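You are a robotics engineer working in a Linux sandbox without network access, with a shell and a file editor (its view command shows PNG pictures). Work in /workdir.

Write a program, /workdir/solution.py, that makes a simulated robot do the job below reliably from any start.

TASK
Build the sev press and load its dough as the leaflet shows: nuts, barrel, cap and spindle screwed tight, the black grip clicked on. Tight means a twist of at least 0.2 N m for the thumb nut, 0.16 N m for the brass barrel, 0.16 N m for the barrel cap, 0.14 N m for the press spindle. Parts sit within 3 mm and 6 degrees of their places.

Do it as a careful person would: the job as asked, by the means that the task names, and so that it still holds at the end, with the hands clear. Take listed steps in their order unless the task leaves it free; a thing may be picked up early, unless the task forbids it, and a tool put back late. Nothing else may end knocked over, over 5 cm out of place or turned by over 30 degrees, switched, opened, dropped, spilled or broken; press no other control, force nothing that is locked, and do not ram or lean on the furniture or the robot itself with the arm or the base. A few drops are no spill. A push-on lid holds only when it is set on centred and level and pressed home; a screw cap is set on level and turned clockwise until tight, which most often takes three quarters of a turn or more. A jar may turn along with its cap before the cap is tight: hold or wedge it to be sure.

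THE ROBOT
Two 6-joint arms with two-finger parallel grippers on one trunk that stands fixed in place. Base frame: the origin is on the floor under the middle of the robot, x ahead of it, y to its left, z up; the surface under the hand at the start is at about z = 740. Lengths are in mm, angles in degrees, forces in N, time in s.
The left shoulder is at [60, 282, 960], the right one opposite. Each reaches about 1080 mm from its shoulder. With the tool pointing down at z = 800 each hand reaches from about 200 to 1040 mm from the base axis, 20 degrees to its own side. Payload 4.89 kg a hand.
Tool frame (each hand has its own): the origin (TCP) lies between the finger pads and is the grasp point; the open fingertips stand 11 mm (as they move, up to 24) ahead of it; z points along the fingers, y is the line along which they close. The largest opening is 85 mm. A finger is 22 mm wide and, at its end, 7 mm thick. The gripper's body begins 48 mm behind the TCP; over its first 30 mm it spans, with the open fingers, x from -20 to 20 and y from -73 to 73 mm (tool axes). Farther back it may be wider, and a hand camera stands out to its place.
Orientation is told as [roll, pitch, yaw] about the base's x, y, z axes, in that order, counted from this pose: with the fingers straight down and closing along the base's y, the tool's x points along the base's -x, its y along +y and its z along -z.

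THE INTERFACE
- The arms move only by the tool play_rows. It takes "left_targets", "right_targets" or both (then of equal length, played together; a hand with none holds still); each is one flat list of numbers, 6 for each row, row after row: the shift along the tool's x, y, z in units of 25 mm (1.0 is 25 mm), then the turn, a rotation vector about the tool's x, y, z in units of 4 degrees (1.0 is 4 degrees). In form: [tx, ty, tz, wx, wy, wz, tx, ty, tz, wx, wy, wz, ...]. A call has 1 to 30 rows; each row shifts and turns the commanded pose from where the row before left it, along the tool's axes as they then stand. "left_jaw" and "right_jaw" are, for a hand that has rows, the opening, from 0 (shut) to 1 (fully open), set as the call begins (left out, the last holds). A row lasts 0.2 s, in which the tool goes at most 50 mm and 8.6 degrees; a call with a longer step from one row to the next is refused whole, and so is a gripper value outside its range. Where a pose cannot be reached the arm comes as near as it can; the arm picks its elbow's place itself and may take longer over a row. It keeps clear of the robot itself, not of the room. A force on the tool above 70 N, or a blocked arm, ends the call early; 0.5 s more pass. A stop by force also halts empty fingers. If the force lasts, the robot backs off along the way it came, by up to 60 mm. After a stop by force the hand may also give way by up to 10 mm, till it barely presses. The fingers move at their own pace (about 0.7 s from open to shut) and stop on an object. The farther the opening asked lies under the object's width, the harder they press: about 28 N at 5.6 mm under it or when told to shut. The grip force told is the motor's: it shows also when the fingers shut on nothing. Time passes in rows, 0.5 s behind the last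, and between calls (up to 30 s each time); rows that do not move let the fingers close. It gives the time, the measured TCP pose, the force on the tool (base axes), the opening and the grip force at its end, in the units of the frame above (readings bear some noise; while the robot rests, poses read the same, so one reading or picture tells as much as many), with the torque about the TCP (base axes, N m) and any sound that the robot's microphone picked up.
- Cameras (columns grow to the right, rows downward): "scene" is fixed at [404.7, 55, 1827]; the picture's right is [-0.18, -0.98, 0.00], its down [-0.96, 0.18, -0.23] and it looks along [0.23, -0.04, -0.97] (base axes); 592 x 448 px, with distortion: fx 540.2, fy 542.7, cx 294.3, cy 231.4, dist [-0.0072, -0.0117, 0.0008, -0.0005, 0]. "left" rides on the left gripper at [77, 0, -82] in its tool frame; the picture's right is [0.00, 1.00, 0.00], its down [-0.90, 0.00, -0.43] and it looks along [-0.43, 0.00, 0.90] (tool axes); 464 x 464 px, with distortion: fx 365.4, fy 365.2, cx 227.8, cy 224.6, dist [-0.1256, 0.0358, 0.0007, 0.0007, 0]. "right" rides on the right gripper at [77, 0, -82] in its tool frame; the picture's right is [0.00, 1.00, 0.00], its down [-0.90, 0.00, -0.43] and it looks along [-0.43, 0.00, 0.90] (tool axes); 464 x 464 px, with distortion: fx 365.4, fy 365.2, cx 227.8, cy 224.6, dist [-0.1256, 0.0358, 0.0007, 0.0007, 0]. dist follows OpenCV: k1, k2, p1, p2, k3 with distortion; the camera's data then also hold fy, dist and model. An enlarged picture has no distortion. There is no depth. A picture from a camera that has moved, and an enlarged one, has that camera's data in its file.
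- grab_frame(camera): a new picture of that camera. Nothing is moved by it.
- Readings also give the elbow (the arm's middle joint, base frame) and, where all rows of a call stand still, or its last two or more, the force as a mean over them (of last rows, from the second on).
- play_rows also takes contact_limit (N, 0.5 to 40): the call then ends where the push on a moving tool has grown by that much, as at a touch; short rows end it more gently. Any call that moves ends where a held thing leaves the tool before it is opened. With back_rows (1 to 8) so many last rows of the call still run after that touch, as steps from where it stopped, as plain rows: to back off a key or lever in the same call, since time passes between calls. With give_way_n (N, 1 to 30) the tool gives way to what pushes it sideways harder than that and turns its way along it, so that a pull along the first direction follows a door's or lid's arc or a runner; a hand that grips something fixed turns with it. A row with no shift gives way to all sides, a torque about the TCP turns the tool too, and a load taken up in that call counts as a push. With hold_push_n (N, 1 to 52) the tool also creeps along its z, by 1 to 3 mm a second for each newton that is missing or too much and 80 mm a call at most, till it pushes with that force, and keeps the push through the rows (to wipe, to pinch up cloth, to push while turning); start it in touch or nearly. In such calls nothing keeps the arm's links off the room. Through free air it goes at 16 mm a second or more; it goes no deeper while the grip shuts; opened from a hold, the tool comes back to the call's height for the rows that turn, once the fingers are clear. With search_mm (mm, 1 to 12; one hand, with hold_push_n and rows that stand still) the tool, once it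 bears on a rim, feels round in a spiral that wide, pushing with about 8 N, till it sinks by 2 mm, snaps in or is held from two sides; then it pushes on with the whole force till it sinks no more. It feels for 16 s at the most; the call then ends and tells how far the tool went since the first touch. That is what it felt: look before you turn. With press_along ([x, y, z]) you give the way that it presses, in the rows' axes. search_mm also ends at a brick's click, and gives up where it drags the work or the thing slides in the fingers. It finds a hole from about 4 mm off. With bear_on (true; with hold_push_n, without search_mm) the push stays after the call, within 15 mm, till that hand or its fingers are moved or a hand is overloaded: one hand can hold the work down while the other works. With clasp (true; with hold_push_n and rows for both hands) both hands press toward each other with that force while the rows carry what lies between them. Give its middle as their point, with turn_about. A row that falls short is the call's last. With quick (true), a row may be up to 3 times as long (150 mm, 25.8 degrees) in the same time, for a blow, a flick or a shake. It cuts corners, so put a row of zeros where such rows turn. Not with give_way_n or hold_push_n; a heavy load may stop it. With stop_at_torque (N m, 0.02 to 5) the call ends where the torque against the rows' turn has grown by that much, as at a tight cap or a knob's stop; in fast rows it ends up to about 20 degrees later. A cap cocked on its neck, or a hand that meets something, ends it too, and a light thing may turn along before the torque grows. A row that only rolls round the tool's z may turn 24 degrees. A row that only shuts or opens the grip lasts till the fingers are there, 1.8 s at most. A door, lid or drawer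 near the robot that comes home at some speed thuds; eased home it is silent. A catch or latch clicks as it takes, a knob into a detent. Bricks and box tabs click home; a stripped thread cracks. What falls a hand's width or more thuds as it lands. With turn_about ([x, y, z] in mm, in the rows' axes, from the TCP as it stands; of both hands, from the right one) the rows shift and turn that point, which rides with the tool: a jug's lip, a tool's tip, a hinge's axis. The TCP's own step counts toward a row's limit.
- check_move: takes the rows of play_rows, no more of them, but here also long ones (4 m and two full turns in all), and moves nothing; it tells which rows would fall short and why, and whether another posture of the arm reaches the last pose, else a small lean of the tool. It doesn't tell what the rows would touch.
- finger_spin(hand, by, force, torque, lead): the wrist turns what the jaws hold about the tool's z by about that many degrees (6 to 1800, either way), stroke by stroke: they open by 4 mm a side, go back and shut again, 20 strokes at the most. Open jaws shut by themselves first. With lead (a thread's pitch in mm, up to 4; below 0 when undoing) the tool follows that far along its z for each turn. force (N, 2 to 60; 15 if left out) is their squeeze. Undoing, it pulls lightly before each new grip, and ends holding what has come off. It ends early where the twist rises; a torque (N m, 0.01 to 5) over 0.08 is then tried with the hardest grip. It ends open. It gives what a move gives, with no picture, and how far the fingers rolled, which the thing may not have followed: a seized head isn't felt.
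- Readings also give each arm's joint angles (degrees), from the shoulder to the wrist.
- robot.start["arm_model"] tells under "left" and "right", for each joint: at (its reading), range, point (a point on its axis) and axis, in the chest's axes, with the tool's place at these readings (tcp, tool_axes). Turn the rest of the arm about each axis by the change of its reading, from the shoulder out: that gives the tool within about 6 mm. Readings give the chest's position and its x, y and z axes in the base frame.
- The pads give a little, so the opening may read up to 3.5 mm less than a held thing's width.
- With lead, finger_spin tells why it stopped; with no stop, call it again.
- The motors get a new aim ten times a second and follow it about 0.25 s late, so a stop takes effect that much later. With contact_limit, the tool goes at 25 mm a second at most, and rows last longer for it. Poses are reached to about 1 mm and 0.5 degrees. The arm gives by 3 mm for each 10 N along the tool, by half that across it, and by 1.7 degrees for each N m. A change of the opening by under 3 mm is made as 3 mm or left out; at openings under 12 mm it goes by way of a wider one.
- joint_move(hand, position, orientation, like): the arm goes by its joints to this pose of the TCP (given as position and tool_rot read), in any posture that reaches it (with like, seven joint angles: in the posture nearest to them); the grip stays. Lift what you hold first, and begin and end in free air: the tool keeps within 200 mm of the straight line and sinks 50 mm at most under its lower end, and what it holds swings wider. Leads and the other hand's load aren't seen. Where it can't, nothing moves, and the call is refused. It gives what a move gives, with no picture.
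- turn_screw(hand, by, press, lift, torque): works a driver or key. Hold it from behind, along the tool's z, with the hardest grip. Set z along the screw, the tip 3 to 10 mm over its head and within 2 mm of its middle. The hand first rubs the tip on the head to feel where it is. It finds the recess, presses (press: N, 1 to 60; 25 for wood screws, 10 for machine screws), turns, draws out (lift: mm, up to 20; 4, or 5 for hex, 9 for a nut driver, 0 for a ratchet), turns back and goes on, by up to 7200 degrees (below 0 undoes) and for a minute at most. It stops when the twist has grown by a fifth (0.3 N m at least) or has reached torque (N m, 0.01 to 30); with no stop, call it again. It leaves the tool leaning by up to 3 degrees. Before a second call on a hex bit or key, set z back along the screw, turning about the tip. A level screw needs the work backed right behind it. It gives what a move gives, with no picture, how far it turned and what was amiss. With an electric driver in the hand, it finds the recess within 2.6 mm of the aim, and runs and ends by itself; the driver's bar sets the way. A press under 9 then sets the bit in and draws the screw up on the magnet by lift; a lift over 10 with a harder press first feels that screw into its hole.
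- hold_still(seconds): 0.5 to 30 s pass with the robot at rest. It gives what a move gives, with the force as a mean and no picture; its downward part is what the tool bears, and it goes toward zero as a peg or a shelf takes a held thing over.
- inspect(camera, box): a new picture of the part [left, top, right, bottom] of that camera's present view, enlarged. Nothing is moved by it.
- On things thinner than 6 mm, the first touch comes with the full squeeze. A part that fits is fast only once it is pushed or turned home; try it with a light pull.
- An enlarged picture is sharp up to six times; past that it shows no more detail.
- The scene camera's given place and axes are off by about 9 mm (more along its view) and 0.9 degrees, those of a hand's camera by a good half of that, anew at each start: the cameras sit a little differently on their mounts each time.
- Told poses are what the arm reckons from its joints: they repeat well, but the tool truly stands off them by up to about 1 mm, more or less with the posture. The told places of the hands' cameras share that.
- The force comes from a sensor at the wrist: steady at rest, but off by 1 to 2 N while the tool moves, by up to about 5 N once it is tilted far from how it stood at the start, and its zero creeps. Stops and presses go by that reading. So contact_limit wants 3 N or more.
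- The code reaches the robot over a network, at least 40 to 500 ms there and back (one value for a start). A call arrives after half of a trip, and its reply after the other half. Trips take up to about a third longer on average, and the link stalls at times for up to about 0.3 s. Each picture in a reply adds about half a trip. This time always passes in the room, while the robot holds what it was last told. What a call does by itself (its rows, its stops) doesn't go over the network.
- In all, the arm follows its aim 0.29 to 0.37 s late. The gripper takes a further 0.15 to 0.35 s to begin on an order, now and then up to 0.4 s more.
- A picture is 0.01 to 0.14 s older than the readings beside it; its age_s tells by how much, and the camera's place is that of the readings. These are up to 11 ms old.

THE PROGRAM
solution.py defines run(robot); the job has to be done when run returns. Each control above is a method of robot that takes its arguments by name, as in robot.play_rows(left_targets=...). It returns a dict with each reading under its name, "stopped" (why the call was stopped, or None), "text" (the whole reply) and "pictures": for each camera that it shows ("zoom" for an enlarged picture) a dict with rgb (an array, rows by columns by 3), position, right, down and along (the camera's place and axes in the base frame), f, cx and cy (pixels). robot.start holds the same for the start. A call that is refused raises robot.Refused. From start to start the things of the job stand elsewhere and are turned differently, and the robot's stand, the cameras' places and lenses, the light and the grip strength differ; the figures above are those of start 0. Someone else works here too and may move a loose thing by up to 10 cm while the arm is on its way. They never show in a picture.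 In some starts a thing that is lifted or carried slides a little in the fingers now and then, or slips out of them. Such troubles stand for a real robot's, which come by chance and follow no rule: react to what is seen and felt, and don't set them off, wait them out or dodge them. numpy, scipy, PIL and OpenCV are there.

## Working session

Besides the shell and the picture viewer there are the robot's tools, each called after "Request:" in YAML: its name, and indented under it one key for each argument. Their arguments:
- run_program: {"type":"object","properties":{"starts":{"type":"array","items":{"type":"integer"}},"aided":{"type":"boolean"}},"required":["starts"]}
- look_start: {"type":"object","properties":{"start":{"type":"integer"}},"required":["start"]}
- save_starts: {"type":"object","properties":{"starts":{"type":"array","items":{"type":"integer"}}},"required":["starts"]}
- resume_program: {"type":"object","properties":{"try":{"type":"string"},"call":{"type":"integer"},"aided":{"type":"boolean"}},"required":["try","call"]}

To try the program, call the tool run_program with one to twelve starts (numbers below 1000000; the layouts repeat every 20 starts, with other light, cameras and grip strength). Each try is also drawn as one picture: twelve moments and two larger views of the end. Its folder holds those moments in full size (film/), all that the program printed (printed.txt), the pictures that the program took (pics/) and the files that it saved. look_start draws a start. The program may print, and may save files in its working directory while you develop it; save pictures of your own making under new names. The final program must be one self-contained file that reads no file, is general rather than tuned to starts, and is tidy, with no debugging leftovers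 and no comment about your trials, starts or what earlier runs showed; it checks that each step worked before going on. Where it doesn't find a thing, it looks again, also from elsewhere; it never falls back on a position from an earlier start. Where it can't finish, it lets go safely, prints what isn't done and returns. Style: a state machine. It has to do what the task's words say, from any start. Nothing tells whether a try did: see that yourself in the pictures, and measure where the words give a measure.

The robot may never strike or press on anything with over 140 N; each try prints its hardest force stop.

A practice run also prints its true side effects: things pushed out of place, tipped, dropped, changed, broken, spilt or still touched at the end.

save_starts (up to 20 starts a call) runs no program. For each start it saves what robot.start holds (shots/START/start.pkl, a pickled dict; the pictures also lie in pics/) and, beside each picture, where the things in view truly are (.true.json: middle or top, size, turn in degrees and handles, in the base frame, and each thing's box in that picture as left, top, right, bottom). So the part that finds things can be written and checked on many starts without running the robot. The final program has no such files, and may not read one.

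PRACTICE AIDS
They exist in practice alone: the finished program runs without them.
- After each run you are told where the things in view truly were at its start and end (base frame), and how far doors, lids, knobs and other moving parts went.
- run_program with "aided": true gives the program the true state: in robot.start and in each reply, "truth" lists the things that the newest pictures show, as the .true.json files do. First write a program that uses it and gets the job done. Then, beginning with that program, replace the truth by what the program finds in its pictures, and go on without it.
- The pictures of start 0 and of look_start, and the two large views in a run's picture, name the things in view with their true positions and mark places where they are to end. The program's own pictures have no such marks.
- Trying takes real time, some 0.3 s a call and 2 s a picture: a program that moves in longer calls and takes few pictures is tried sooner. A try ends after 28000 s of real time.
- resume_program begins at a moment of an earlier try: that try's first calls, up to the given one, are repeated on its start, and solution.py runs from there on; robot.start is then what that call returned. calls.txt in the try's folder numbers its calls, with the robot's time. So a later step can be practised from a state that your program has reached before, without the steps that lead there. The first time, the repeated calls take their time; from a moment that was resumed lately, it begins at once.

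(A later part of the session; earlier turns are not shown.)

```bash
        room = world.clearance(arm, poses, min(width + RELEASE_ROOM, FULL_OPENING))
        return 0.2 * lift + 0.6 * max(5 - room, 0) * (lift < 1) if room > 0.4 else np.inf

    best = cheapest([option for option in options if np.isfinite(option[0])], further_cost)
    return best and best[0]


def lying_tilt(shape):
    return 79 if shape is SPINDLE else 90


def plan_setting_down(world, arm, spots, load, width, tilt):
    """The tool's pose that sets the held part on a free spot at that tilt, or None."""
    pitch = min(np.arange(-62, 63.0), key=lambda pitch: 0.05 * abs(pitch) + abs(
        angle_between(tool_rotation(0, pitch) @ load.pose.axis, EZ) - tilt))
    options, spin = [], arm.spin
    for (rank, spot), yaw in itertools.product(enumerate(spots[:8:2]), range(0, 360, 30)):
        tool = Pose(R=tool_rotation(yaw, pitch))
        part = Item(load.shape, tool @ load.pose)
        tool = tool.moved(spot - [*part.middle[:2], part.lowest])
        if abs(part.pose.tilt - tilt) < 6:
            options.append((rank + posture_cost(arm, tool.moved(20 * EZ), spin), tool))

    def further_cost(tool):
        lift = least_lift(world, arm, tool, width, 2.5)
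        free = lift is not None and world.clearance(arm, [tool.moved(40 * EZ)], FULL_OPENING) > FREE_AIR
        return lift if free else np.inf

    return cheapest([option for option in options if np.isfinite(option[0])], further_cost)
E
sed -i 's/^import functools$/import functools\nimport itertools/' src/a_head.py
cat > src/i_job.py <<'E'


# ---------------------------------------------------------------- the job

MOST_VISITS = 8  # to any one state, for any one step
DOUGH_OPENING = 35.0  # holds the dough well under the force that dents it


class Job:
    """The state machine. Each state is a method that returns the next state."""

    def __init__(self, robot):
        self.robot, readings = robot, dict(robot.start)
        self.arms = [Arm(robot, name, readings) for name in ("left", "right")]
        self.arm, self.parked, self.calibrated = self.arms[0], set(), False
        self.world, self.steps, self.surveys = World(), list(STEPS), 0
        self.begin_step()

    def begin_step(self):
        self.visits = collections.Counter()
        self.part, self.views, self.grasp, self.mistaken = None, [], None, []
        self.at = None  # where over the base the part has been offered to its seat
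        self.fast = False  # screwed tight or clicked on

    @property
    def step(self):
        return self.steps[0]

    def run(self):
        state = self.survey
        while state:
            self.visits[state] += 1
            if self.visits[state] > MOST_VISITS:
                return self.give_up()
            try:
                state = state()
            except (Setback, self.robot.Refused) as trouble:
                print(f"{self.step.shape.name if self.steps else 'end'}: {trouble}")
                state = self.recover

    # Helpers

    def park(self, arm):
        if arm not in self.parked:
            self.world.travel(arm, Pose([450, 480 * arm.side, TABLE_HEIGHT + 330], TOOL_DOWN), FULL_OPENING)
            self.parked.add(arm)

    def work_with(self, arm):
        for other in self.arms:
            if other is not arm:
                self.park(other)
        self.parked.discard(arm)
        self.arm = arm

    def seat_foot(self, height):
        return self.world.press.pose.apply(self.at + height * EZ)

    def withdraw(self, distance=APPROACH):
        """Draws the open hand back along its fingers."""
        if self.arm.move(backed_off(self.arm.pose, distance), shift=12):
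            raise Setback("the hand is caught")

    def see_press(self, views, occluders):
        """Takes the press's pose anew from views of the hand at work."""
        press = self.world.press
        seen = best_fit(press.shape, views, [press.pose], shift_grid(6, 0, 0.7), 0.8, occluders=occluders,
                        leeway=(5, 5, 0.3, 0.05, 0.05, 3))
        if seen.score < 0.3:
            raise Setback("the press is not where it was")
        press.pose = Pose(seen.pose.p, turn(EZ, bearing(seen.pose.R[:, 0])))

    def see_seat(self, view, occluders):
        """Where over the base the seat's axis is; the cradle and all on it have a little play."""
        if self.step.seat is BASE:
            return self.step.at
        fitted = self.world.fitted
        seat = next(item for item in fitted if item.shape is self.step.seat)
        seen = fit(seat.shape, [view], seat.pose, (0.8, 0.5, 0.4, 0.3), leeway=(0.5, 0.5, 0.03, 0.02, 0.02, 0.5),
                   occluders=[*occluders, *[item for item in fitted if item is not seat]])
        trusted = seen.score > 0.4 and np.linalg.norm(seen.pose.p - seat.pose.p) < 1.5
        return self.world.press.pose.local((seen if trusted else seat).pose.p) * [1, 1, 0]

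    def see_load(self, view):
        """Takes the pose of the part in the fingers anew; it may have slid."""
        arm, shape, expected = self.arm, self.step.shape, self.arm.held.pose
        firm = fit(shape, [view], expected, leeway=(0.2, 0.2, 0.2, 0.4, 0.4, 30))
        grasped = arm.pose.apply([0, 0, fingertip_lead(arm.opening) - 5])
        guesses = [Pose(grasped + slid * arm.pose.axis, turn(arm.pose.R[:, 1], tipped)) @ expected.moved(-grasped)
                   @ Pose(R=turn(EZ, yaw)) for slid in range(-4, 13, 2) for tipped in (0, -5, 5, -11, 11, -20, 20)
                   for yaw in ((0, -10, 10) if shape is GRIP else (0,))]
        loose = best_fit(shape, [view], guesses, shift_grid(7, 0, 0.5), 0.6, 6, prior=expected,
                         leeway=(8, 2, 8, 2, 15, 30), axes=arm.pose.R)
        seen = loose if loose.score > firm.score + 0.08 and loose.support > firm.support else firm
        if seen.score < 0.3:
            raise Setback("the part does not show in the fingers")
        arm.load = Item(shape, arm.pose.inverse() @ seen.pose)

    # Finding

    def survey(self):
        """Looks over the whole table and finds all that is still loose."""
        world = self.world
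        if self.calibrated:
            for arm in self.arms:
                self.park(arm)
        views = survey_views(self.arms, self.visits[self.survey] - 1)
        self.parked = set()
        if not self.calibrated:
            self.calibrate_cameras(views)
        top = TopView(views)
        world.press = top.find_press(world.press.shape, world.press.pose)
        world.furniture = top.find_furniture()
        for item in world.fitted + world.furniture:
            top.explain(item)
        world.cloths = top.find_cloths()
        world.loose = top.find_parts([step.shape for step in self.steps], self.mistaken)
        self.part = self.at = None
        return self.locate

    def calibrate_cameras(self, views):
        world, top = self.world, TopView(views)
        world.press, world.furniture = top.find_press(BASE), top.find_furniture()
        self.parked = {self.arms[0]}  # the survey ends with it well aside
        for arm in reversed(self.arms):
            self.work_with(arm)
            guess = Pose([*world.press.pose.p[:2], TABLE_HEIGHT], turn(EZ, bearing(world.press.pose.R[:, 0])))
            mount, base = calibrate(calibration_views(world, arm), guess)
            if base.score < 0.55:
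                raise Setback("the base does not show well enough to set the camera by")
            arm.mount, world.press = mount, base
            for view in views:
                if view.hand == arm.name:
                    view.camera = view.told.nudged(mount)
        self.calibrated = True

    def locate(self):
        """Looks closely at the part from two sides, and chooses the hand and the grasp."""
        world, shape = self.world, self.step.shape
        candidates = [item for item in world.loose if item.shape is shape]
        if not candidates:
            self.mistaken = []
            raise Setback("it is not in sight")
        if self.part not in candidates:
            self.part = max(candidates, key=lambda item: item.score - stances(item)[0].tilt / 100)
        part = self.part
        arms = sorted(self.arms, key=lambda arm: arm.side * (world.press.pose.p[1] - part.middle[1]))
        able = [arm for arm in arms if can_finish(world, arm, self.step) and reaches(arm, part.middle)]
        self.work_with((able + [arm for arm in arms if reaches(arm, part.middle)] + arms)[0])
        spins = ((60, -60), (150, 30), (-30, -150))[(self.visits[self.locate] - 1) % 3]
        self.views = []
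        for pose in world.viewpoints(self.arm, part.middle, 105, spins[::1 if self.arm.spin > np.mean(spins) else -1]):
            world.travel(self.arm, pose, FULL_OPENING)
            self.views.append(self.arm.look(part.middle, shape.reach + 18))
        seen = recognise(part, self.views, world.around(part))
        if seen.score < 0.42:
            self.mistaken.append(part)
            raise Setback("it is not where it was seen")
        part.pose, part.score = seen.pose, seen.score
        return self.pick

    # Moving a part

    def choose_grasp(self):
        """A grasp to fit the part with, or else one to set it down upright, or lying, where there is room."""
        world, arm, part, step = self.world, self.arm, self.part, self.step
        grasp = plan_grasp(world, arm, part, 0, step.lean,
                           lambda load, band: plan_fitting(world, arm, step, load, band.width))
        if grasp:
            return grasp, self.fit_part
        spots = world.free_spots(self.arms, part.shape.reach)
        for tilt in resting_tilts(part.shape):
            grasp = plan_grasp(world, arm, part, tilt, 58,
                               lambda load, band: plan_setting_down(world, arm, spots, load, band.width, tilt))
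            if grasp:
                return grasp, self.set_down
        raise Setback("there is no way to take it")

    def pick(self):
        world, arm, part = self.world, self.arm, self.part
        grasp, next_state = self.choose_grasp()
        shape, near = part.shape, world.around(part)
        world.travel(arm, backed_off(grasp.pose @ grasp.hold.inverse(), APPROACH), grasp.opening)
        if abs(arm.opening - grasp.opening) > 2:
            arm.set_jaws(grasp.opening)
        view = arm.look(part.middle, shape.reach + 8)
        pose = fit(shape, self.views + [view], grasp.pose, (0.8, 0.5, 0.3, 0.3), occluders=near).pose
        if fit(shape, [view], pose, (0.7, 0.4, 0.3), leeway=(0.5,) * 6, occluders=near).score < 0.3:
            return self.locate
        tool = pose @ grasp.hold.inverse()
        arm.settle(backed_off(tool, APPROACH), 0.8)
        left = arm.creep(tool)
        if left > 2.5:
            raise Setback("the fingers met something on the way down")
        arm.settle(backed_off(tool, left + 0.5 if left > 1 else 0))
        miss = arm.pose.local(tool.p) * [1, 0, 1]
        arm.set_jaws(DOUGH_OPENING if shape is DOUGH else 0)
        if not arm.holding or abs(arm.opening - grasp.band.width) > 4.5:
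            raise Setback("the fingers did not close on it")
        world.loose.remove(part)
        arm.load, self.grasp, self.at = Item(shape, grasp.hold.moved(miss)), grasp, None
        if arm.move(arm.pose.moved(28 * EZ), shift=7) or not arm.holding:
            raise Setback("it did not come up with the hand")
        return next_state

    def set_down(self):
        """Puts the held part on the bare table, to take it anew."""
        world, arm, shape = self.world, self.arm, self.step.shape
        spots = world.free_spots(self.arms, shape.reach)
        plans = (plan_setting_down(world, arm, spots, arm.load, arm.opening, tilt)
                 for tilt in resting_tilts(shape) + [180])
        tool = next(filter(None, plans), None)
        if tool is None:
            raise Setback("there is no way to set it down")
        world.travel(arm, tool.moved(25 * EZ))
        self.see_load(arm.look(arm.held.middle, shape.reach + 12))
        tool = tool.moved((TABLE_HEIGHT - Item(shape, tool @ arm.load.pose).lowest) * EZ)
        lift = least_lift(world, arm, tool, arm.opening, 12) or 0
        if arm.creep(tool.moved((lift or -1.5) * EZ), slack=5) > 12:
            raise Setback("something lies on the spot for it")
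        self.part = arm.held
        arm.let_go(RELEASE_ROOM + 4)
        world.loose.append(self.part)
        self.withdraw()
        return self.locate

    def fit_part(self):
        """Brings the held part over its seat, looks at both, and lowers it till it sits."""
        world, arm, step = self.world, self.arm, self.step
        above = plan_fitting(world, arm, step, arm.load, arm.opening)
        if above is None:
            return self.set_down
        world.travel(arm, above)
        between = (arm.held.middle + world.press.pose.apply(step.at + step.entry * EZ)) / 2
        close = arm.look(between, min(step.shape.reach, 45) + 22)
        self.see_load(close)
        self.see_press([arm.look(world.press.middle, 110), close], [arm.held])
        self.at, held = self.see_seat(close, [arm.held]), arm.held
        R = swing(held.pose.axis, EZ) @ held.pose.R
        if step.shape is CRADLE:
            R = turn(EZ, wrap(bearing(world.press.pose.R[:, 0]) - bearing(R[:, 0]), CRADLE.period)) @ R
        tool = Pose(self.seat_foot(step.rest), R) @ arm.load.pose.inverse()
        lift = least_lift(world, arm, tool, arm.opening, step.drop + 1)
        if lift is None:
            return self.set_down
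        if step.shape is DISH:
            arm.settle(tool.moved((hover_height(world, step) - step.rest - 10) * EZ), 1.5)
        arm.settle(tool.moved((step.entry + 6 - step.rest) * EZ), 0.4)
        if not self.lower(tool.moved(lift * EZ), expect_touch=lift < 0.6):
            arm.move(tool.moved((step.entry + 15 - step.rest) * EZ), shift=8)
            return self.fit_part if self.visits[self.fit_part] % 3 else self.set_down
        if step.thread:
            return self.start_thread
        arm.let_go(RELEASE_ROOM)
        self.withdraw()
        return self.click if step.shape is GRIP else self.check

    def lower(self, goal, expect_touch):
        """Lowers the held part into its seat, feeling round if it catches. Tells whether it got there."""
        arm, step = self.arm, self.step
        beyond = 2.5 if expect_touch else 0.0
        for feeling in (False, True):
            if feeling:
                arm.play([STILL] * 2, hold_push_n=5, search_mm=3, press_along=self.downward())
            past_entry = self.seat_foot(step.entry - 3)[2] - arm.held.pose.p[2]
            if goal.p[2] - arm.pose.p[2] + 6 < past_entry < -1:
                arm.creep(arm.pose.moved(past_entry * EZ))
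            place = arm.pose if feeling else goal
            arm.creep(Pose([*place.p[:2], goal.p[2] - beyond], goal.R), slack=beyond + 2.2)
            if not arm.holding:
                raise Setback("it slipped out of the fingers")
            if arm.pose.p[2] - goal.p[2] < 2.2:
                return True
        return False

    def downward(self):
        return (-self.arm.load.pose.axis).round(4).tolist()

    # Fastening

    def start_thread(self):
        """Presses and turns the part till a light pull shows that its thread has taken."""
        arm, down = self.arm, self.downward()
        rows = [np.r_[0, 0, 0, 7.5 * np.array(down)]] * round(first_turn(arm.load) / 7.5)
        push = dict(hold_push_n=3.5, press_along=down, turn_about=arm.load.pose.p.round(2).tolist())
        for feeling in (False, True):
            if feeling:
                arm.play([-row for row in rows], turn_about=push["turn_about"])
                arm.creep(arm.pose.moved(-6 * EZ), slack=6)
                arm.play([STILL] * 2, hold_push_n=5, search_mm=3, press_along=down)
            arm.play([STILL] + rows, **push)
            self.part = arm.held
            arm.move(arm.pose.moved(3.5 * EZ), shift=0.5, contact_limit=5)
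            if not arm.holding:
                raise Setback("it slipped out of the fingers")
            if arm.held.pose.p[2] - self.part.pose.p[2] < 1.3:
                straight = arm.load.pose.tilt > 176 and not feeling
                arm.let_go(RELEASE_ROOM + 1)
                if straight:
                    return self.screw
                self.withdraw()
                return self.check
        arm.move(arm.pose.moved(20 * EZ), shift=7)
        return self.fit_part if self.visits[self.fit_part] % 3 else self.set_down

    def screw(self):
        """Turns the part, stroke by stroke, till it is tight."""
        arm, step, thread = self.arm, self.step, self.step.thread
        width = BANDS[step.shape][0].width
        height = np.clip(self.world.press.pose.local(self.part.pose.p)[2], step.home, step.rest)
        turned, snug, idle = 0.0, False, []
        while turned < 360 * (thread.length / thread.pitch + 2.5):
            foot = self.seat_foot(max(height - thread.pitch * turned / 360, step.home))
            tool = arm.spun(coaxial_pose(step.shape, foot), SPIN_LIMIT - 3)
            if np.linalg.norm(arm.pose.p - tool.p) > 12:
                self.world.travel(arm, backed_off(tool, APPROACH), width + 12)
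                if arm.creep(tool) > 2.5:
                    raise Setback("the fingers met something on the way down")
            elif arm.move(tool):
                raise Setback("the open hand was stopped")
            arm.settle(tool, 0.7)
            idle.append(arm.twist)
            arm.set_jaws(0)
            if abs(arm.opening - width) > 4.5:
                raise Setback("it is not between the fingers")
            spin = arm.spin
            if not snug:
                snug = bool(arm.play(rolls(2 * SPIN_LIMIT - 6), hold_push_n=3, stop_at_torque=0.18))
            if snug:
                snug = self.tighten(np.mean(idle))
            turned += max(spin - arm.spin, 90)
            arm.let_go(width + 10 - arm.opening)
            if self.fast:
                break
        self.withdraw()
        return self.check

    def tighten(self, zero):
        """Turns on by small steps to well over the twist asked. Tells whether the thread still feels snug."""
        arm, tight, twists = self.arm, self.step.thread.tight, []
        while arm.spin > 10 - SPIN_LIMIT:
            arm.play(rolls(4 if twists and twists[-1] > 0.09 else 7))
            twists.append(arm.twist - zero)
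            slipping = sum(twist > 0.6 * tight for twist in twists) > 14 and sorted(twists)[-2] > 1.15 * tight
            if twists[-1] > tight + 0.085 or slipping:
                self.fast = True
                return True
            if len(twists) > 7 and max(twists[-8:]) < 0.09:
                return False
        return True

    def click(self):
        """Presses the grip home with the shut fingertips."""
        arm, step = self.arm, self.step
        top = self.seat_foot(step.rest + GRIP.height)
        tool = arm.spun(Pose(top + fingertip_lead(0) * EZ, TOOL_DOWN), np.clip(arm.spin, -140, 140))
        arm.move(tool.moved(14 * EZ), shift=12)
        arm.set_jaws(0)
        if arm.opening > 3 or arm.creep(tool.moved(-4 * EZ), slack=8) > 12:
            raise Setback("the fingertips did not reach its top")
        arm.heard = ""
        for force in (20, 35, 50):
            arm.play([STILL] * 10, hold_push_n=force)
            if "click" in arm.heard:
                self.fast = True
                break
        self.withdraw(20)
        return self.check if self.fast else self.try_grip

    def try_grip(self):
        """No click was heard: a light pull tells whether the grip is on all the same."""
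        arm, width = self.arm, BANDS[GRIP][0].width
        tool = arm.spun(coaxial_pose(GRIP, self.seat_foot(self.step.home)), arm.spin)
        arm.set_jaws(width + 14)
        if arm.creep(tool) < 2.5:
            arm.set_jaws(0)
            before = arm.pose
            arm.move(before.moved(3 * EZ), shift=0.3, contact_limit=3)
            self.fast = arm.pose.p[2] - before.p[2] < 1.2
            arm.move(before, shift=1, contact_limit=4)
            arm.let_go(RELEASE_ROOM)
        self.withdraw()
        return self.check

    # Checking, and getting out of trouble

    def check(self):
        """Looks whether the part sits in its place."""
        world, arm, step = self.world, self.arm, self.step
        shape, spin = step.shape, np.clip(arm.spin, -150, 150)
        for turned in (0, 100, 200):
            middle = self.seat_foot(step.home + shape.height / 2)
            pose = world.viewpoints(arm, middle, shape.height / 2 + 70, [wrap(spin - np.sign(spin) * turned, 320)])[0]
            if shape is DOUGH:  # it shows only from straight above the barrel
                pose = world.viewpoints(arm, middle - 60 * pose.R[:, 0], 105, [arm.posture(pose).spin])[0]
            world.travel(arm, pose, FULL_OPENING)
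            view = arm.look(middle, shape.reach + 20)
            self.see_press([arm.look(world.press.middle, 110)], [Item(shape, Pose(self.seat_foot(step.home)))])
            home = Pose(self.seat_foot(step.home), world.press.pose.R)
            guesses = [home @ Pose(up * EZ, turn(EZ, yaw)) for up in np.arange(0, step.entry - step.home + 4, 2)
                       for yaw in (range(0, 30, 5) if shape is GRIP else [0])]
            seen = best_fit(shape, [view], guesses, shift_grid(2, 0, 0.5), 0.6, occluders=world.fitted, prior=home,
                            leeway=(0.3, 0.3, 30, 1, 1, 30))
            offset = seen.pose.p - home.p
            if seen.score < 0.35 or np.linalg.norm(offset[:2]) > 2.5 or seen.pose.tilt > 5:
                continue
            self.part = seen
            if step.thread and not self.fast:
                return self.screw
            if shape is GRIP and not self.fast:
                return self.click
            if abs(offset[2]) < 2.5:
                return self.next_step
        self.fast = False
        self.part = Item(shape, home)
        world.loose.append(self.part)
        self.at = None
        return self.locate

    def next_step(self):
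        self.world.add_to_press(self.step.shape, self.at + self.step.home * EZ)
        print(f"{self.step.shape.name}: fitted")
        self.steps.pop(0)
        self.begin_step()
        return self.locate if self.steps else self.finish

    def recover(self):
        """Frees the hand after a setback and picks the state to go on with."""
        arm = self.arm
        if arm.load and arm.holding:
            self.world.press.score = 0
            if arm.creep(arm.pose.moved(20 * EZ), limit=8) < 15:
                return self.set_down
        arm.let_go(12)
        if arm.pose.p[2] < TABLE_HEIGHT + self.world.press.shape.height + 60:
            arm.creep(backed_off(arm.pose, APPROACH), limit=10)
        if not self.steps:
            return self.finish
        offered, self.visits[self.check] = self.at is not None, self.visits[self.check]
        return self.check if offered and self.visits[self.recover] % 2 else self.survey

    def finish(self):
        for arm in self.arms:
            self.park(arm)
        print("The press is built and loaded.")

    def give_up(self):
        """Puts down what is held, clears the hands and tells what is left."""
        for action in (lambda: self.arm.load and self.arm.holding and self.set_down(),
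                       *[functools.partial(self.park, arm) for arm in self.arms if not arm.load]):
            with contextlib.suppress(Setback, self.robot.Refused):
                action()
        print("Not done:", ", ".join(step.shape.name for step in self.steps) or "clearing the hands")


def run(robot):
    Job(robot).run()
E
sed -i 's/^import collections$/import collections\nimport contextlib/' src/a_head.py
python - <<'E'
s=open('/workdir/src/h_plan.py').read()
s=s.replace('''def plan_fitting(world, arm, step, load, width):
    """The tool's pose with the held part over its seat, or None if this hand cannot fit it so."""
    foot, hover, spin = world.press.pose.apply(step.at + step.rest * EZ), hover_height(world, step), arm.spin
    finishing = coaxial_pose(step.shape, foot).moved((22 if step.shape is GRIP else APPROACH) * EZ + 15 * EZ)
    if (step.thread or step.shape is GRIP) and arm.posture(arm.spun(finishing, 0)).margin < 2:
        return None
''','''def reaches(arm, point):
    return arm.posture(arm.spun(Pose(point + 70 * EZ, TOOL_DOWN), 0)).margin > 8


def can_finish(world, arm, step):
    """Whether the hand reaches straight down on the part from above its seat."""
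    above = coaxial_pose(step.shape, world.press.pose.apply(step.at + hover_height(world, step) * EZ))
    return arm.posture(arm.spun(above, 0)).margin > 6


def plan_fitting(world, arm, step, load, width):
    """The tool's pose with the held part over its seat, or None if this hand cannot fit it so."""
    if not can_finish(world, arm, step):
        return None
    foot, hover, spin = world.press.pose.apply(step.at + step.rest * EZ), hover_height(world, step), arm.spin
''')
s=s.replace('''def lying_tilt(shape):
    return 79 if shape is SPINDLE else 90
''','''def resting_tilts(shape):
    """The tilts at which a part may be set down, the more useful first."""
    return [79] if shape is SPINDLE else [0, 90] if shape.can_lie else [0]
''')
open('/workdir/src/h_plan.py','w').write(s)
s=open('/workdir/src/e_survey.py').read()
s=s.replace('''class TopView:''','''def recognise(item, views, occluders):
    """The exact pose, from close views, of a part that is known roughly."""
    floor = TABLE_HEIGHT + 7 if item.lowest < TABLE_HEIGHT + 22 else item.lowest
    convincing = 0.62 if item.shape in (CRADLE, SPINDLE) else 0.7
    rivals = [best_fit(item.shape, views, [item.pose], shift_grid(6, 6, 1.0), occluders=occluders),
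              identify(item.shape, views, item.middle, 14, floor, convincing, occluders, 8)]
    return polish(max(rivals, key=lambda rival: rival.support), views, convincing, occluders)


class TopView:''')
open('/workdir/src/e_survey.py','w').write(s)
E
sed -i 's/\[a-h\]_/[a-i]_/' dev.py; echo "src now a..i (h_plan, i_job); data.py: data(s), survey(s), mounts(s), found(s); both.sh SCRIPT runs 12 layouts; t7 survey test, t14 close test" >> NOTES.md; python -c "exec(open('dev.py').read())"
```

```text
(no output)
```

```bash
cd /workdir && ls && wc -l src/*.py
```

```text
both.sh
cams.pkl
data.py
dev.py
exp
geo.pkl
geo1.py
geo2.py
geo3.py
geo4.py
last.sh
lib0.py
mock0.py
mont.py
mounts0.pkl
pics
runs
shots
solution.py
src
start0
survey.py
survey.txt
t1.py
t10.py
t11.py
t12.py
t13.py
t14.py
t15.py
t16.py
t2.py
t3.py
t4.py
t5.py
t6.py
t7.py
t8.py
t9.py
v
vis0.py
   94 src/a_head.py
  249 src/b_shapes.py
  184 src/c_vision.py
  214 src/d_arm.py
  266 src/e_survey.py
  123 src/f_world.py
   53 src/g_calib.py
  208 src/h_plan.py
  456 src/i_job.py
 1847 total
```

```bash
cd /workdir && cat src/a_head.py src/b_shapes.py
```

```text
"""Builds a sev press with two arms: finds each part by its outline, fits it, and checks it."""
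import collections
import contextlib
import copy
import functools
import itertools
import math

import cv2
import numpy as np
from numpy.lib.stride_tricks import sliding_window_view
from scipy.spatial.transform import Rotation

EX, EY, EZ = np.eye(3)
TOOL_DOWN = np.diag([-1.0, 1.0, -1.0])


# ---------------------------------------------------------------- geometry

def unit(v):
    return np.asarray(v, float) / max(np.linalg.norm(v), 1e-12)


def turn(axis, degrees):
    return cv2.Rodrigues(unit(axis) * math.radians(degrees))[0]


def rotvec(R):
    return Rotation.from_matrix(R).as_rotvec(degrees=True)


def angle_between(a, b):
    return math.degrees(math.acos(np.clip(unit(a) @ unit(b), -1, 1)))


def swing(a, b):
    """The shortest rotation that takes direction a to direction b."""
    axis = np.cross(a, b)
    if np.linalg.norm(axis) < 1e-9:
        axis = np.cross(a, EX if abs(a[0]) < 0.9 else EY)
    return turn(axis, angle_between(a, b))


def heading(degrees):
    return np.array([math.cos(math.radians(degrees)), math.sin(math.radians(degrees)), 0.0])


def bearing(v):
    return math.degrees(math.atan2(v[1], v[0]))


def wrap(degrees, period=360.0):
    return (degrees + period / 2) % period - period / 2


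def tool_rotation(yaw, pitch=0.0):
    return turn(EZ, yaw) @ turn(EY, pitch) @ TOOL_DOWN


class Pose:
    def __init__(self, p=(0, 0, 0), R=None):
        self.p = np.array(p, float)
        self.R = np.eye(3) if R is None else np.array(R, float)

    def __matmul__(self, other):
        return Pose(self.p + self.R @ other.p, self.R @ other.R)

    def inverse(self):
        return Pose(-self.R.T @ self.p, self.R.T)

    def apply(self, points):
        return np.asarray(points, float) @ self.R.T + self.p

    def local(self, points):
        return (np.asarray(points, float) - self.p) @ self.R

    def moved(self, shift):
        return Pose(self.p + shift, self.R)

    def nudged(self, step):
        """This pose after a shift (mm) and a turn (radians) along its own axes."""
        return self @ Pose(step[:3], cv2.Rodrigues(np.array(step[3:], float))[0])

    def same(self, other):
        return np.allclose(self.p, other.p) and np.allclose(self.R, other.R)

    @property
    def axis(self):
        return self.R[:, 2]

    @property
    def tilt(self):
        return angle_between(self.axis, EZ)


# ---------------------------------------------------------------- solids and parts

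SOFT = False  # marks a corner of a profile that shows no edge


class Lathe:
    """A solid of revolution about a line parallel to z. The profile lists (radius, height)."""
    CELL = 0.25

    def __init__(self, profile, at=(0, 0, 0), lobes=0, lobe_depth=0.0):
        self.profile = np.array([corner[:2] for corner in profile], float)
        self.creases = [corner for corner in profile if corner[0] > 0 and len(corner) == 2]
        self.at = np.array(at, float)
        self.lobes, self.lobe_depth = lobes, lobe_depth
        self.radius = self.profile[:, 0].max()
        self.low, self.high = self.profile[:, 1].min(), self.profile[:, 1].max()
        z, r = np.mgrid[self.low - 2:self.high + 2:self.CELL, 0:self.radius + 2:self.CELL] + self.CELL / 2
        cells, nearest, inside = np.stack([r, z], -1), np.inf, False
        for a, b in zip(self.profile, np.roll(self.profile, -1, axis=0)):
            if a[0] > 0 or b[0] > 0:
                t = np.clip((cells - a) @ (b - a) / ((b - a) @ (b - a)), 0, 1)
                nearest = np.minimum(nearest, np.linalg.norm(cells - a - t[..., None] * (b - a), axis=-1))
                inside ^= ((a[1] > z) != (b[1] > z)) & (r < a[0] + (z - a[1]) * (b - a)[0] / ((b - a)[1] + 1e-9))
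        self.field = np.where(inside, -nearest, nearest)  # the signed distance over height and radius

    def shifted(self, offset):
        solid = copy.copy(self)
        solid.at = self.at + offset
        return solid

    def distance(self, points):
        d = points - self.at
        r, z = np.hypot(d[..., 0], d[..., 1]), d[..., 2] - self.low + 2
        near_r = np.minimum(r, self.radius + 1.5)
        near_z = np.clip(z, 0.5, self.high - self.low + 3.5)
        near = self.field[(near_z / self.CELL).astype(int), (near_r / self.CELL).astype(int)]
        beyond = np.hypot(r - near_r, z - near_z)
        return np.where(beyond > 0, np.maximum(np.hypot(near, beyond), beyond + 1.5), near)

    def hides(self, points, eye):
        ray = eye - points
        ray /= np.linalg.norm(ray, axis=1)[:, None]
        half = (self.high - self.low) / 2
        reach = math.hypot(self.radius, half)
        towards = self.at + [0, 0, self.low + half] - points
        nearest = (towards * ray).sum(1)
        crossing = (towards ** 2).sum(1) - nearest ** 2 < reach ** 2
        steps = np.maximum(nearest[crossing] - reach, 0)[:, None] + np.arange(0, 2 * reach, 1.2)
        d = points[crossing, None] + ray[crossing, None] * steps[..., None] - self.at
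        r = np.minimum(np.hypot(d[..., 0], d[..., 1]), self.radius + 1.5) / self.CELL
        z = np.clip(d[..., 2] - self.low + 2, 0.5, 2 * half + 3.5) / self.CELL
        hidden = np.zeros(len(points), bool)
        hidden[crossing] = (self.field[z.astype(int), r.astype(int)] < -0.3 - self.lobe_depth).any(1)
        return hidden

    def circle(self, r, z, step):
        count = max(10, int(2 * math.pi * r / step))
        a = np.arange(count) * 2 * math.pi / count
        out, along = np.c_[np.cos(a), np.sin(a), 0 * a], np.c_[-np.sin(a), np.cos(a), 0 * a]
        depth = self.lobe_depth if r == self.radius else 0.0
        radius = r - depth * np.cos(self.lobes * a)
        tangent = along + out * (depth * self.lobes * np.sin(self.lobes * a) / r)[:, None]
        return self.at + out * radius[:, None] + z * EZ, tangent

    def outline(self, eye, step):
        """Points and tangents of the creases and of the silhouette seen from the eye."""
        curves = [self.circle(r, z, step) for r, z in self.creases]
        e = eye - self.at
        across, side = max(math.hypot(e[0], e[1]), 1e-6), bearing(e)
        for (r0, z0), (r1, z1) in zip(self.profile, self.profile[1:]):
            if z1 - z0 < 2.5 or r0 <= 0:
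                continue
            cosine = (r0 + (r1 - r0) / (z1 - z0) * (e[2] - z0)) / across
            if abs(cosine) < 1:
                for sign in (-1, 1):
                    out = heading(side + sign * math.degrees(math.acos(cosine)))
                    curves.append(segment(self.at + out * r0 + z0 * EZ, self.at + out * r1 + z1 * EZ, step))
        return curves

    def surface(self, step):
        rings = []
        for a, b in zip(self.profile, self.profile[1:]):
            for t in np.arange(0, 1, step / max(np.linalg.norm(b - a), 1e-6)):
                rings.append(self.circle(*np.maximum(a + t * (b - a), [0.1, -1e3]), step)[0])
        return np.vstack(rings)


class Block:
    """A box between two corners, turned about z. Only edges along the listed axes show."""

    def __init__(self, low, high, yaw=0.0, edges=(0, 1, 2)):
        self.low, self.high = np.minimum(low, high).astype(float), np.maximum(low, high).astype(float)
        self.R, self.edges = turn(EZ, yaw), edges

    def shifted(self, offset):
        solid = copy.copy(self)
        solid.low, solid.high = self.low + offset @ self.R, self.high + offset @ self.R
        return solid

    def distance(self, points):
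        local = points @ self.R
        gap = np.maximum(self.low - local, local - self.high)
        return np.linalg.norm(np.maximum(gap, 0), axis=-1) + np.minimum(gap.max(-1), 0)

    def hides(self, points, eye):
        start, ray = points @ self.R, (eye - points) @ self.R + 1e-9
        a, b = (self.low + 0.2 - start) / ray, (self.high - 0.2 - start) / ray
        return np.maximum(np.minimum(a, b).max(1), 0) < np.minimum(np.maximum(a, b).min(1), 1)

    def lines(self, axes, step):
        curves = []
        for axis in axes:
            for corner in np.ndindex(2, 2, 2):
                if corner[axis] == 0:
                    start = np.where(corner, self.high, self.low)
                    end = np.where(np.arange(3) == axis, self.high, start)
                    curves.append(segment(self.R @ start, self.R @ end, step))
        return curves

    def outline(self, eye, step):
        return self.lines(self.edges, step)

    def surface(self, step):
        ticks = [np.linspace(a, b, int((b - a) / step) + 2) for a, b in zip(self.low, self.high)]
        grid = np.stack(np.meshgrid(*ticks), -1).reshape(-1, 3)
        return grid[((grid == self.low) | (grid == self.high)).any(1)] @ self.R.T


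def segment(start, end, step):
    count = max(2, int(np.linalg.norm(end - start) / step))
    t = (np.arange(count) + 0.5) / count
    return start + np.outer(t, end - start), np.tile(unit(end - start), (count, 1))


class Shape:
    """A thing's solids. Its origin is the middle of its foot, and z is its axis."""

    def __init__(self, name, colour, solids, step=2.0, period=0):
        self.name, self.colour, self.solids, self.step = name, colour, solids, step
        self.period = period  # degrees after which it looks the same again; 0 for round things
        self.clouds = [solid.surface(2.5 * step) for solid in solids]
        self.cloud = np.vstack(self.clouds)
        self.height = self.cloud[:, 2].max()
        self.middle = np.array([0, 0, self.height / 2])
        self.core = self.middle if period or len(solids) == 1 and isinstance(solids[0], Lathe) else self.cloud.mean(0)
        self.reach = np.linalg.norm(self.cloud - self.core, axis=1).max()
        self.radius = np.linalg.norm(self.cloud[:, :2], axis=1).max()
        self.can_lie = self.height > self.radius

    def distance(self, points):
        return np.min([solid.distance(points) for solid in self.solids], axis=0)

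    def hides(self, points, eye):
        return np.any([solid.hides(points, eye) for solid in self.solids], axis=0)

    def outline(self, eye, coarseness=1.0):
        curves = [curve for solid in self.solids for curve in solid.outline(eye, self.step * coarseness)]
        points, tangents = (np.vstack(part) for part in zip(*curves))
        shown = ~self.hides(points, eye)
        return points[shown], tangents[shown]


STUD_ANGLES = (90, 210, 330)
STUDS = [60 * heading(angle) for angle in STUD_ANGLES]

BASE = Shape("press base", "red", [
    Lathe([(0, 0), (79, 0, SOFT), (80, 1.5), (80, 9.8), (77.6, 12, SOFT), (34.5, 12, SOFT), (33.8, 15.7, SOFT),
           (30.6, 15.7), (29, 12, SOFT), (0, 12)]),
    *[Lathe([(0, 12), (4, 12, SOFT), (4, 67, SOFT), (3, 68), (0, 68)], at) for at in STUDS]], 4.0, 120)
DISH = Shape("catch dish", "pale", [
    Lathe([(0, 0), (27, 0), (37, 24), (35, 24), (25.5, 4), (0, 4)])], 3.0)
SLEEVE = Shape("leg sleeve", "black", [Lathe([(5.5, 0), (9, 0), (9, 42), (5.5, 42)])], 1.5)
CRADLE = Shape("cradle", "red", [
    Lathe([(20, 0), (34, 0), (34, 8), (28, 8, SOFT), (28, 14), (25.8, 14), (24.9, 8), (20, 8)]),
    *[Lathe([(5.9, 0, SOFT), (12.5, 0), (12.5, 8), (4.6, 8)], at) for at in STUDS],
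    *[Block((33, -8, 0), (50, 8, 8), angle, edges=(0,)) for angle in STUD_ANGLES]], 3.0, 120)
NUT = Shape("thumb nut", "gold", [
    Lathe([(5, 0), (8, 0), (8, 4), (12.9, 4), (12.9, 15), (4.3, 15)])], 1.5)
DIE = Shape("steel die", "pale", [Lathe([(0, 0), (24.4, 0), (24.4, 12), (21.2, 12), (21.2, 3), (0, 3)])])
BARREL = Shape("brass barrel", "gold", [
    Lathe([(28.5, 0), (32, 0), (32, 14.4), (24.7, 14.4), (24.7, 65.5), (22.4, 65.5), (21.2, 62, SOFT),
           (21.2, 11.5), (28.5, 11.5, SOFT)])], 3.0)
DOUGH = Shape("dough roll", "gold", [
    Lathe([(0, 0), (16.1, 0), (19.4, 4, SOFT), (19.4, 34, SOFT), (16.1, 38), (0, 38)])])
PISTON = Shape("white piston", "pale", [
    Lathe([(0, 0), (18.5, 0, SOFT), (20.5, 2), (20.5, 20), (18.5, 22), (0, 22)])])
CAP = Shape("barrel cap", "gold", [
    Lathe([(25.3, 0), (29, 0), (29, 12), (12.5, 12), (12.5, 20), (7, 20), (5.3, 14, SOFT), (5.3, 7, SOFT),
           (25.3, 7, SOFT)])], 2.5)
SPINDLE = Shape("press spindle", "pale", [
    Lathe([(0, -2.2), (3.2, -2.2), (4.7, 2, SOFT), (4.7, 45, SOFT), (12.8, 45), (12.8, 58), (5, 58, SOFT),
           (5, 66.3, SOFT), (3.7, 68), (0, 68)])], 1.5)
GRIP = Shape("black hand grip", "black", [
    Lathe([(5.5, 0), (15, 0), (15, 13, SOFT), (27, 14), (27, 23.5), (0, 26), (0, 12), (5.5, 12, SOFT)],
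          lobes=12, lobe_depth=1.0)], 1.5, 30)
BOARD = Shape("board", "wood", [Block((-135, -135, 0), (135, 135, 9), edges=(0, 1))], 6.0, 90)
HOLDER = Shape("spindle holder", "wood", [Block((76, 76, 9), (104, 104, 29))])
RAILS = Shape("cradle rails", "wood", [Block((x - 4, 5, 9), (x + 4, 95, 17)) for x in (32, 68)])
LEAFLET = Shape("leaflet", "pale", [
    Block((0, -220, 0), (2, 220, 320)), Block((2, -218, 30), (40, 218, 300), edges=())], 8.0)
WALL = Shape("wall", "pale", [Block((0, -1000, 0), (60, 1000, 250))], 40.0)
REVERSIBLE = (SLEEVE, DOUGH, PISTON)  # alike at both ends


class Item:
    """A thing at a pose. score is the share of its outline that was seen; support grows with its length too."""

    def __init__(self, shape, pose, score=1.0, support=0.0):
        self.shape, self.pose, self.score, self.support = shape, pose, score, support

    @property
    def middle(self):
        return self.pose.apply(self.shape.middle)

    @property
    def cloud(self):
        return self.pose.apply(self.shape.cloud)

    @property
    def lowest(self):
        return self.cloud[:, 2].min()

    def overlaps(self, other):
        return max(np.mean(a.distance(b.cloud) < 0.5) for a, b in ((self, other), (other, self))) > 0.15

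    def gap(self, points):
        """The least that the distance to these points can be."""
        return np.linalg.norm(self.pose.apply(self.shape.core) - points, axis=-1) - self.shape.reach

    def distance(self, points):
        return self.shape.distance(self.pose.local(points))

    def hides(self, points, eye):
        return self.shape.hides(self.pose.local(points), self.pose.local(eye))


def fingertip_lead(opening):
    """How far the fingertips stand ahead of the TCP."""
    return math.sqrt(57.15 ** 2 - (min(opening, 86) / 2 - 5) ** 2) - 32.7


def finger_blocks(opening):
    tip, half = fingertip_lead(opening), opening / 2
    return [Block((-wide, side * inner, tip - far), (wide, side * outer, tip - near))
            for side in (-1, 1) for wide, inner, outer, near, far in (
                (11, half, half + 7.5, 0, 14), (11, half, half + 14, 14, 38),
                (18, half + 2, half + 30, 38, 66))]
```

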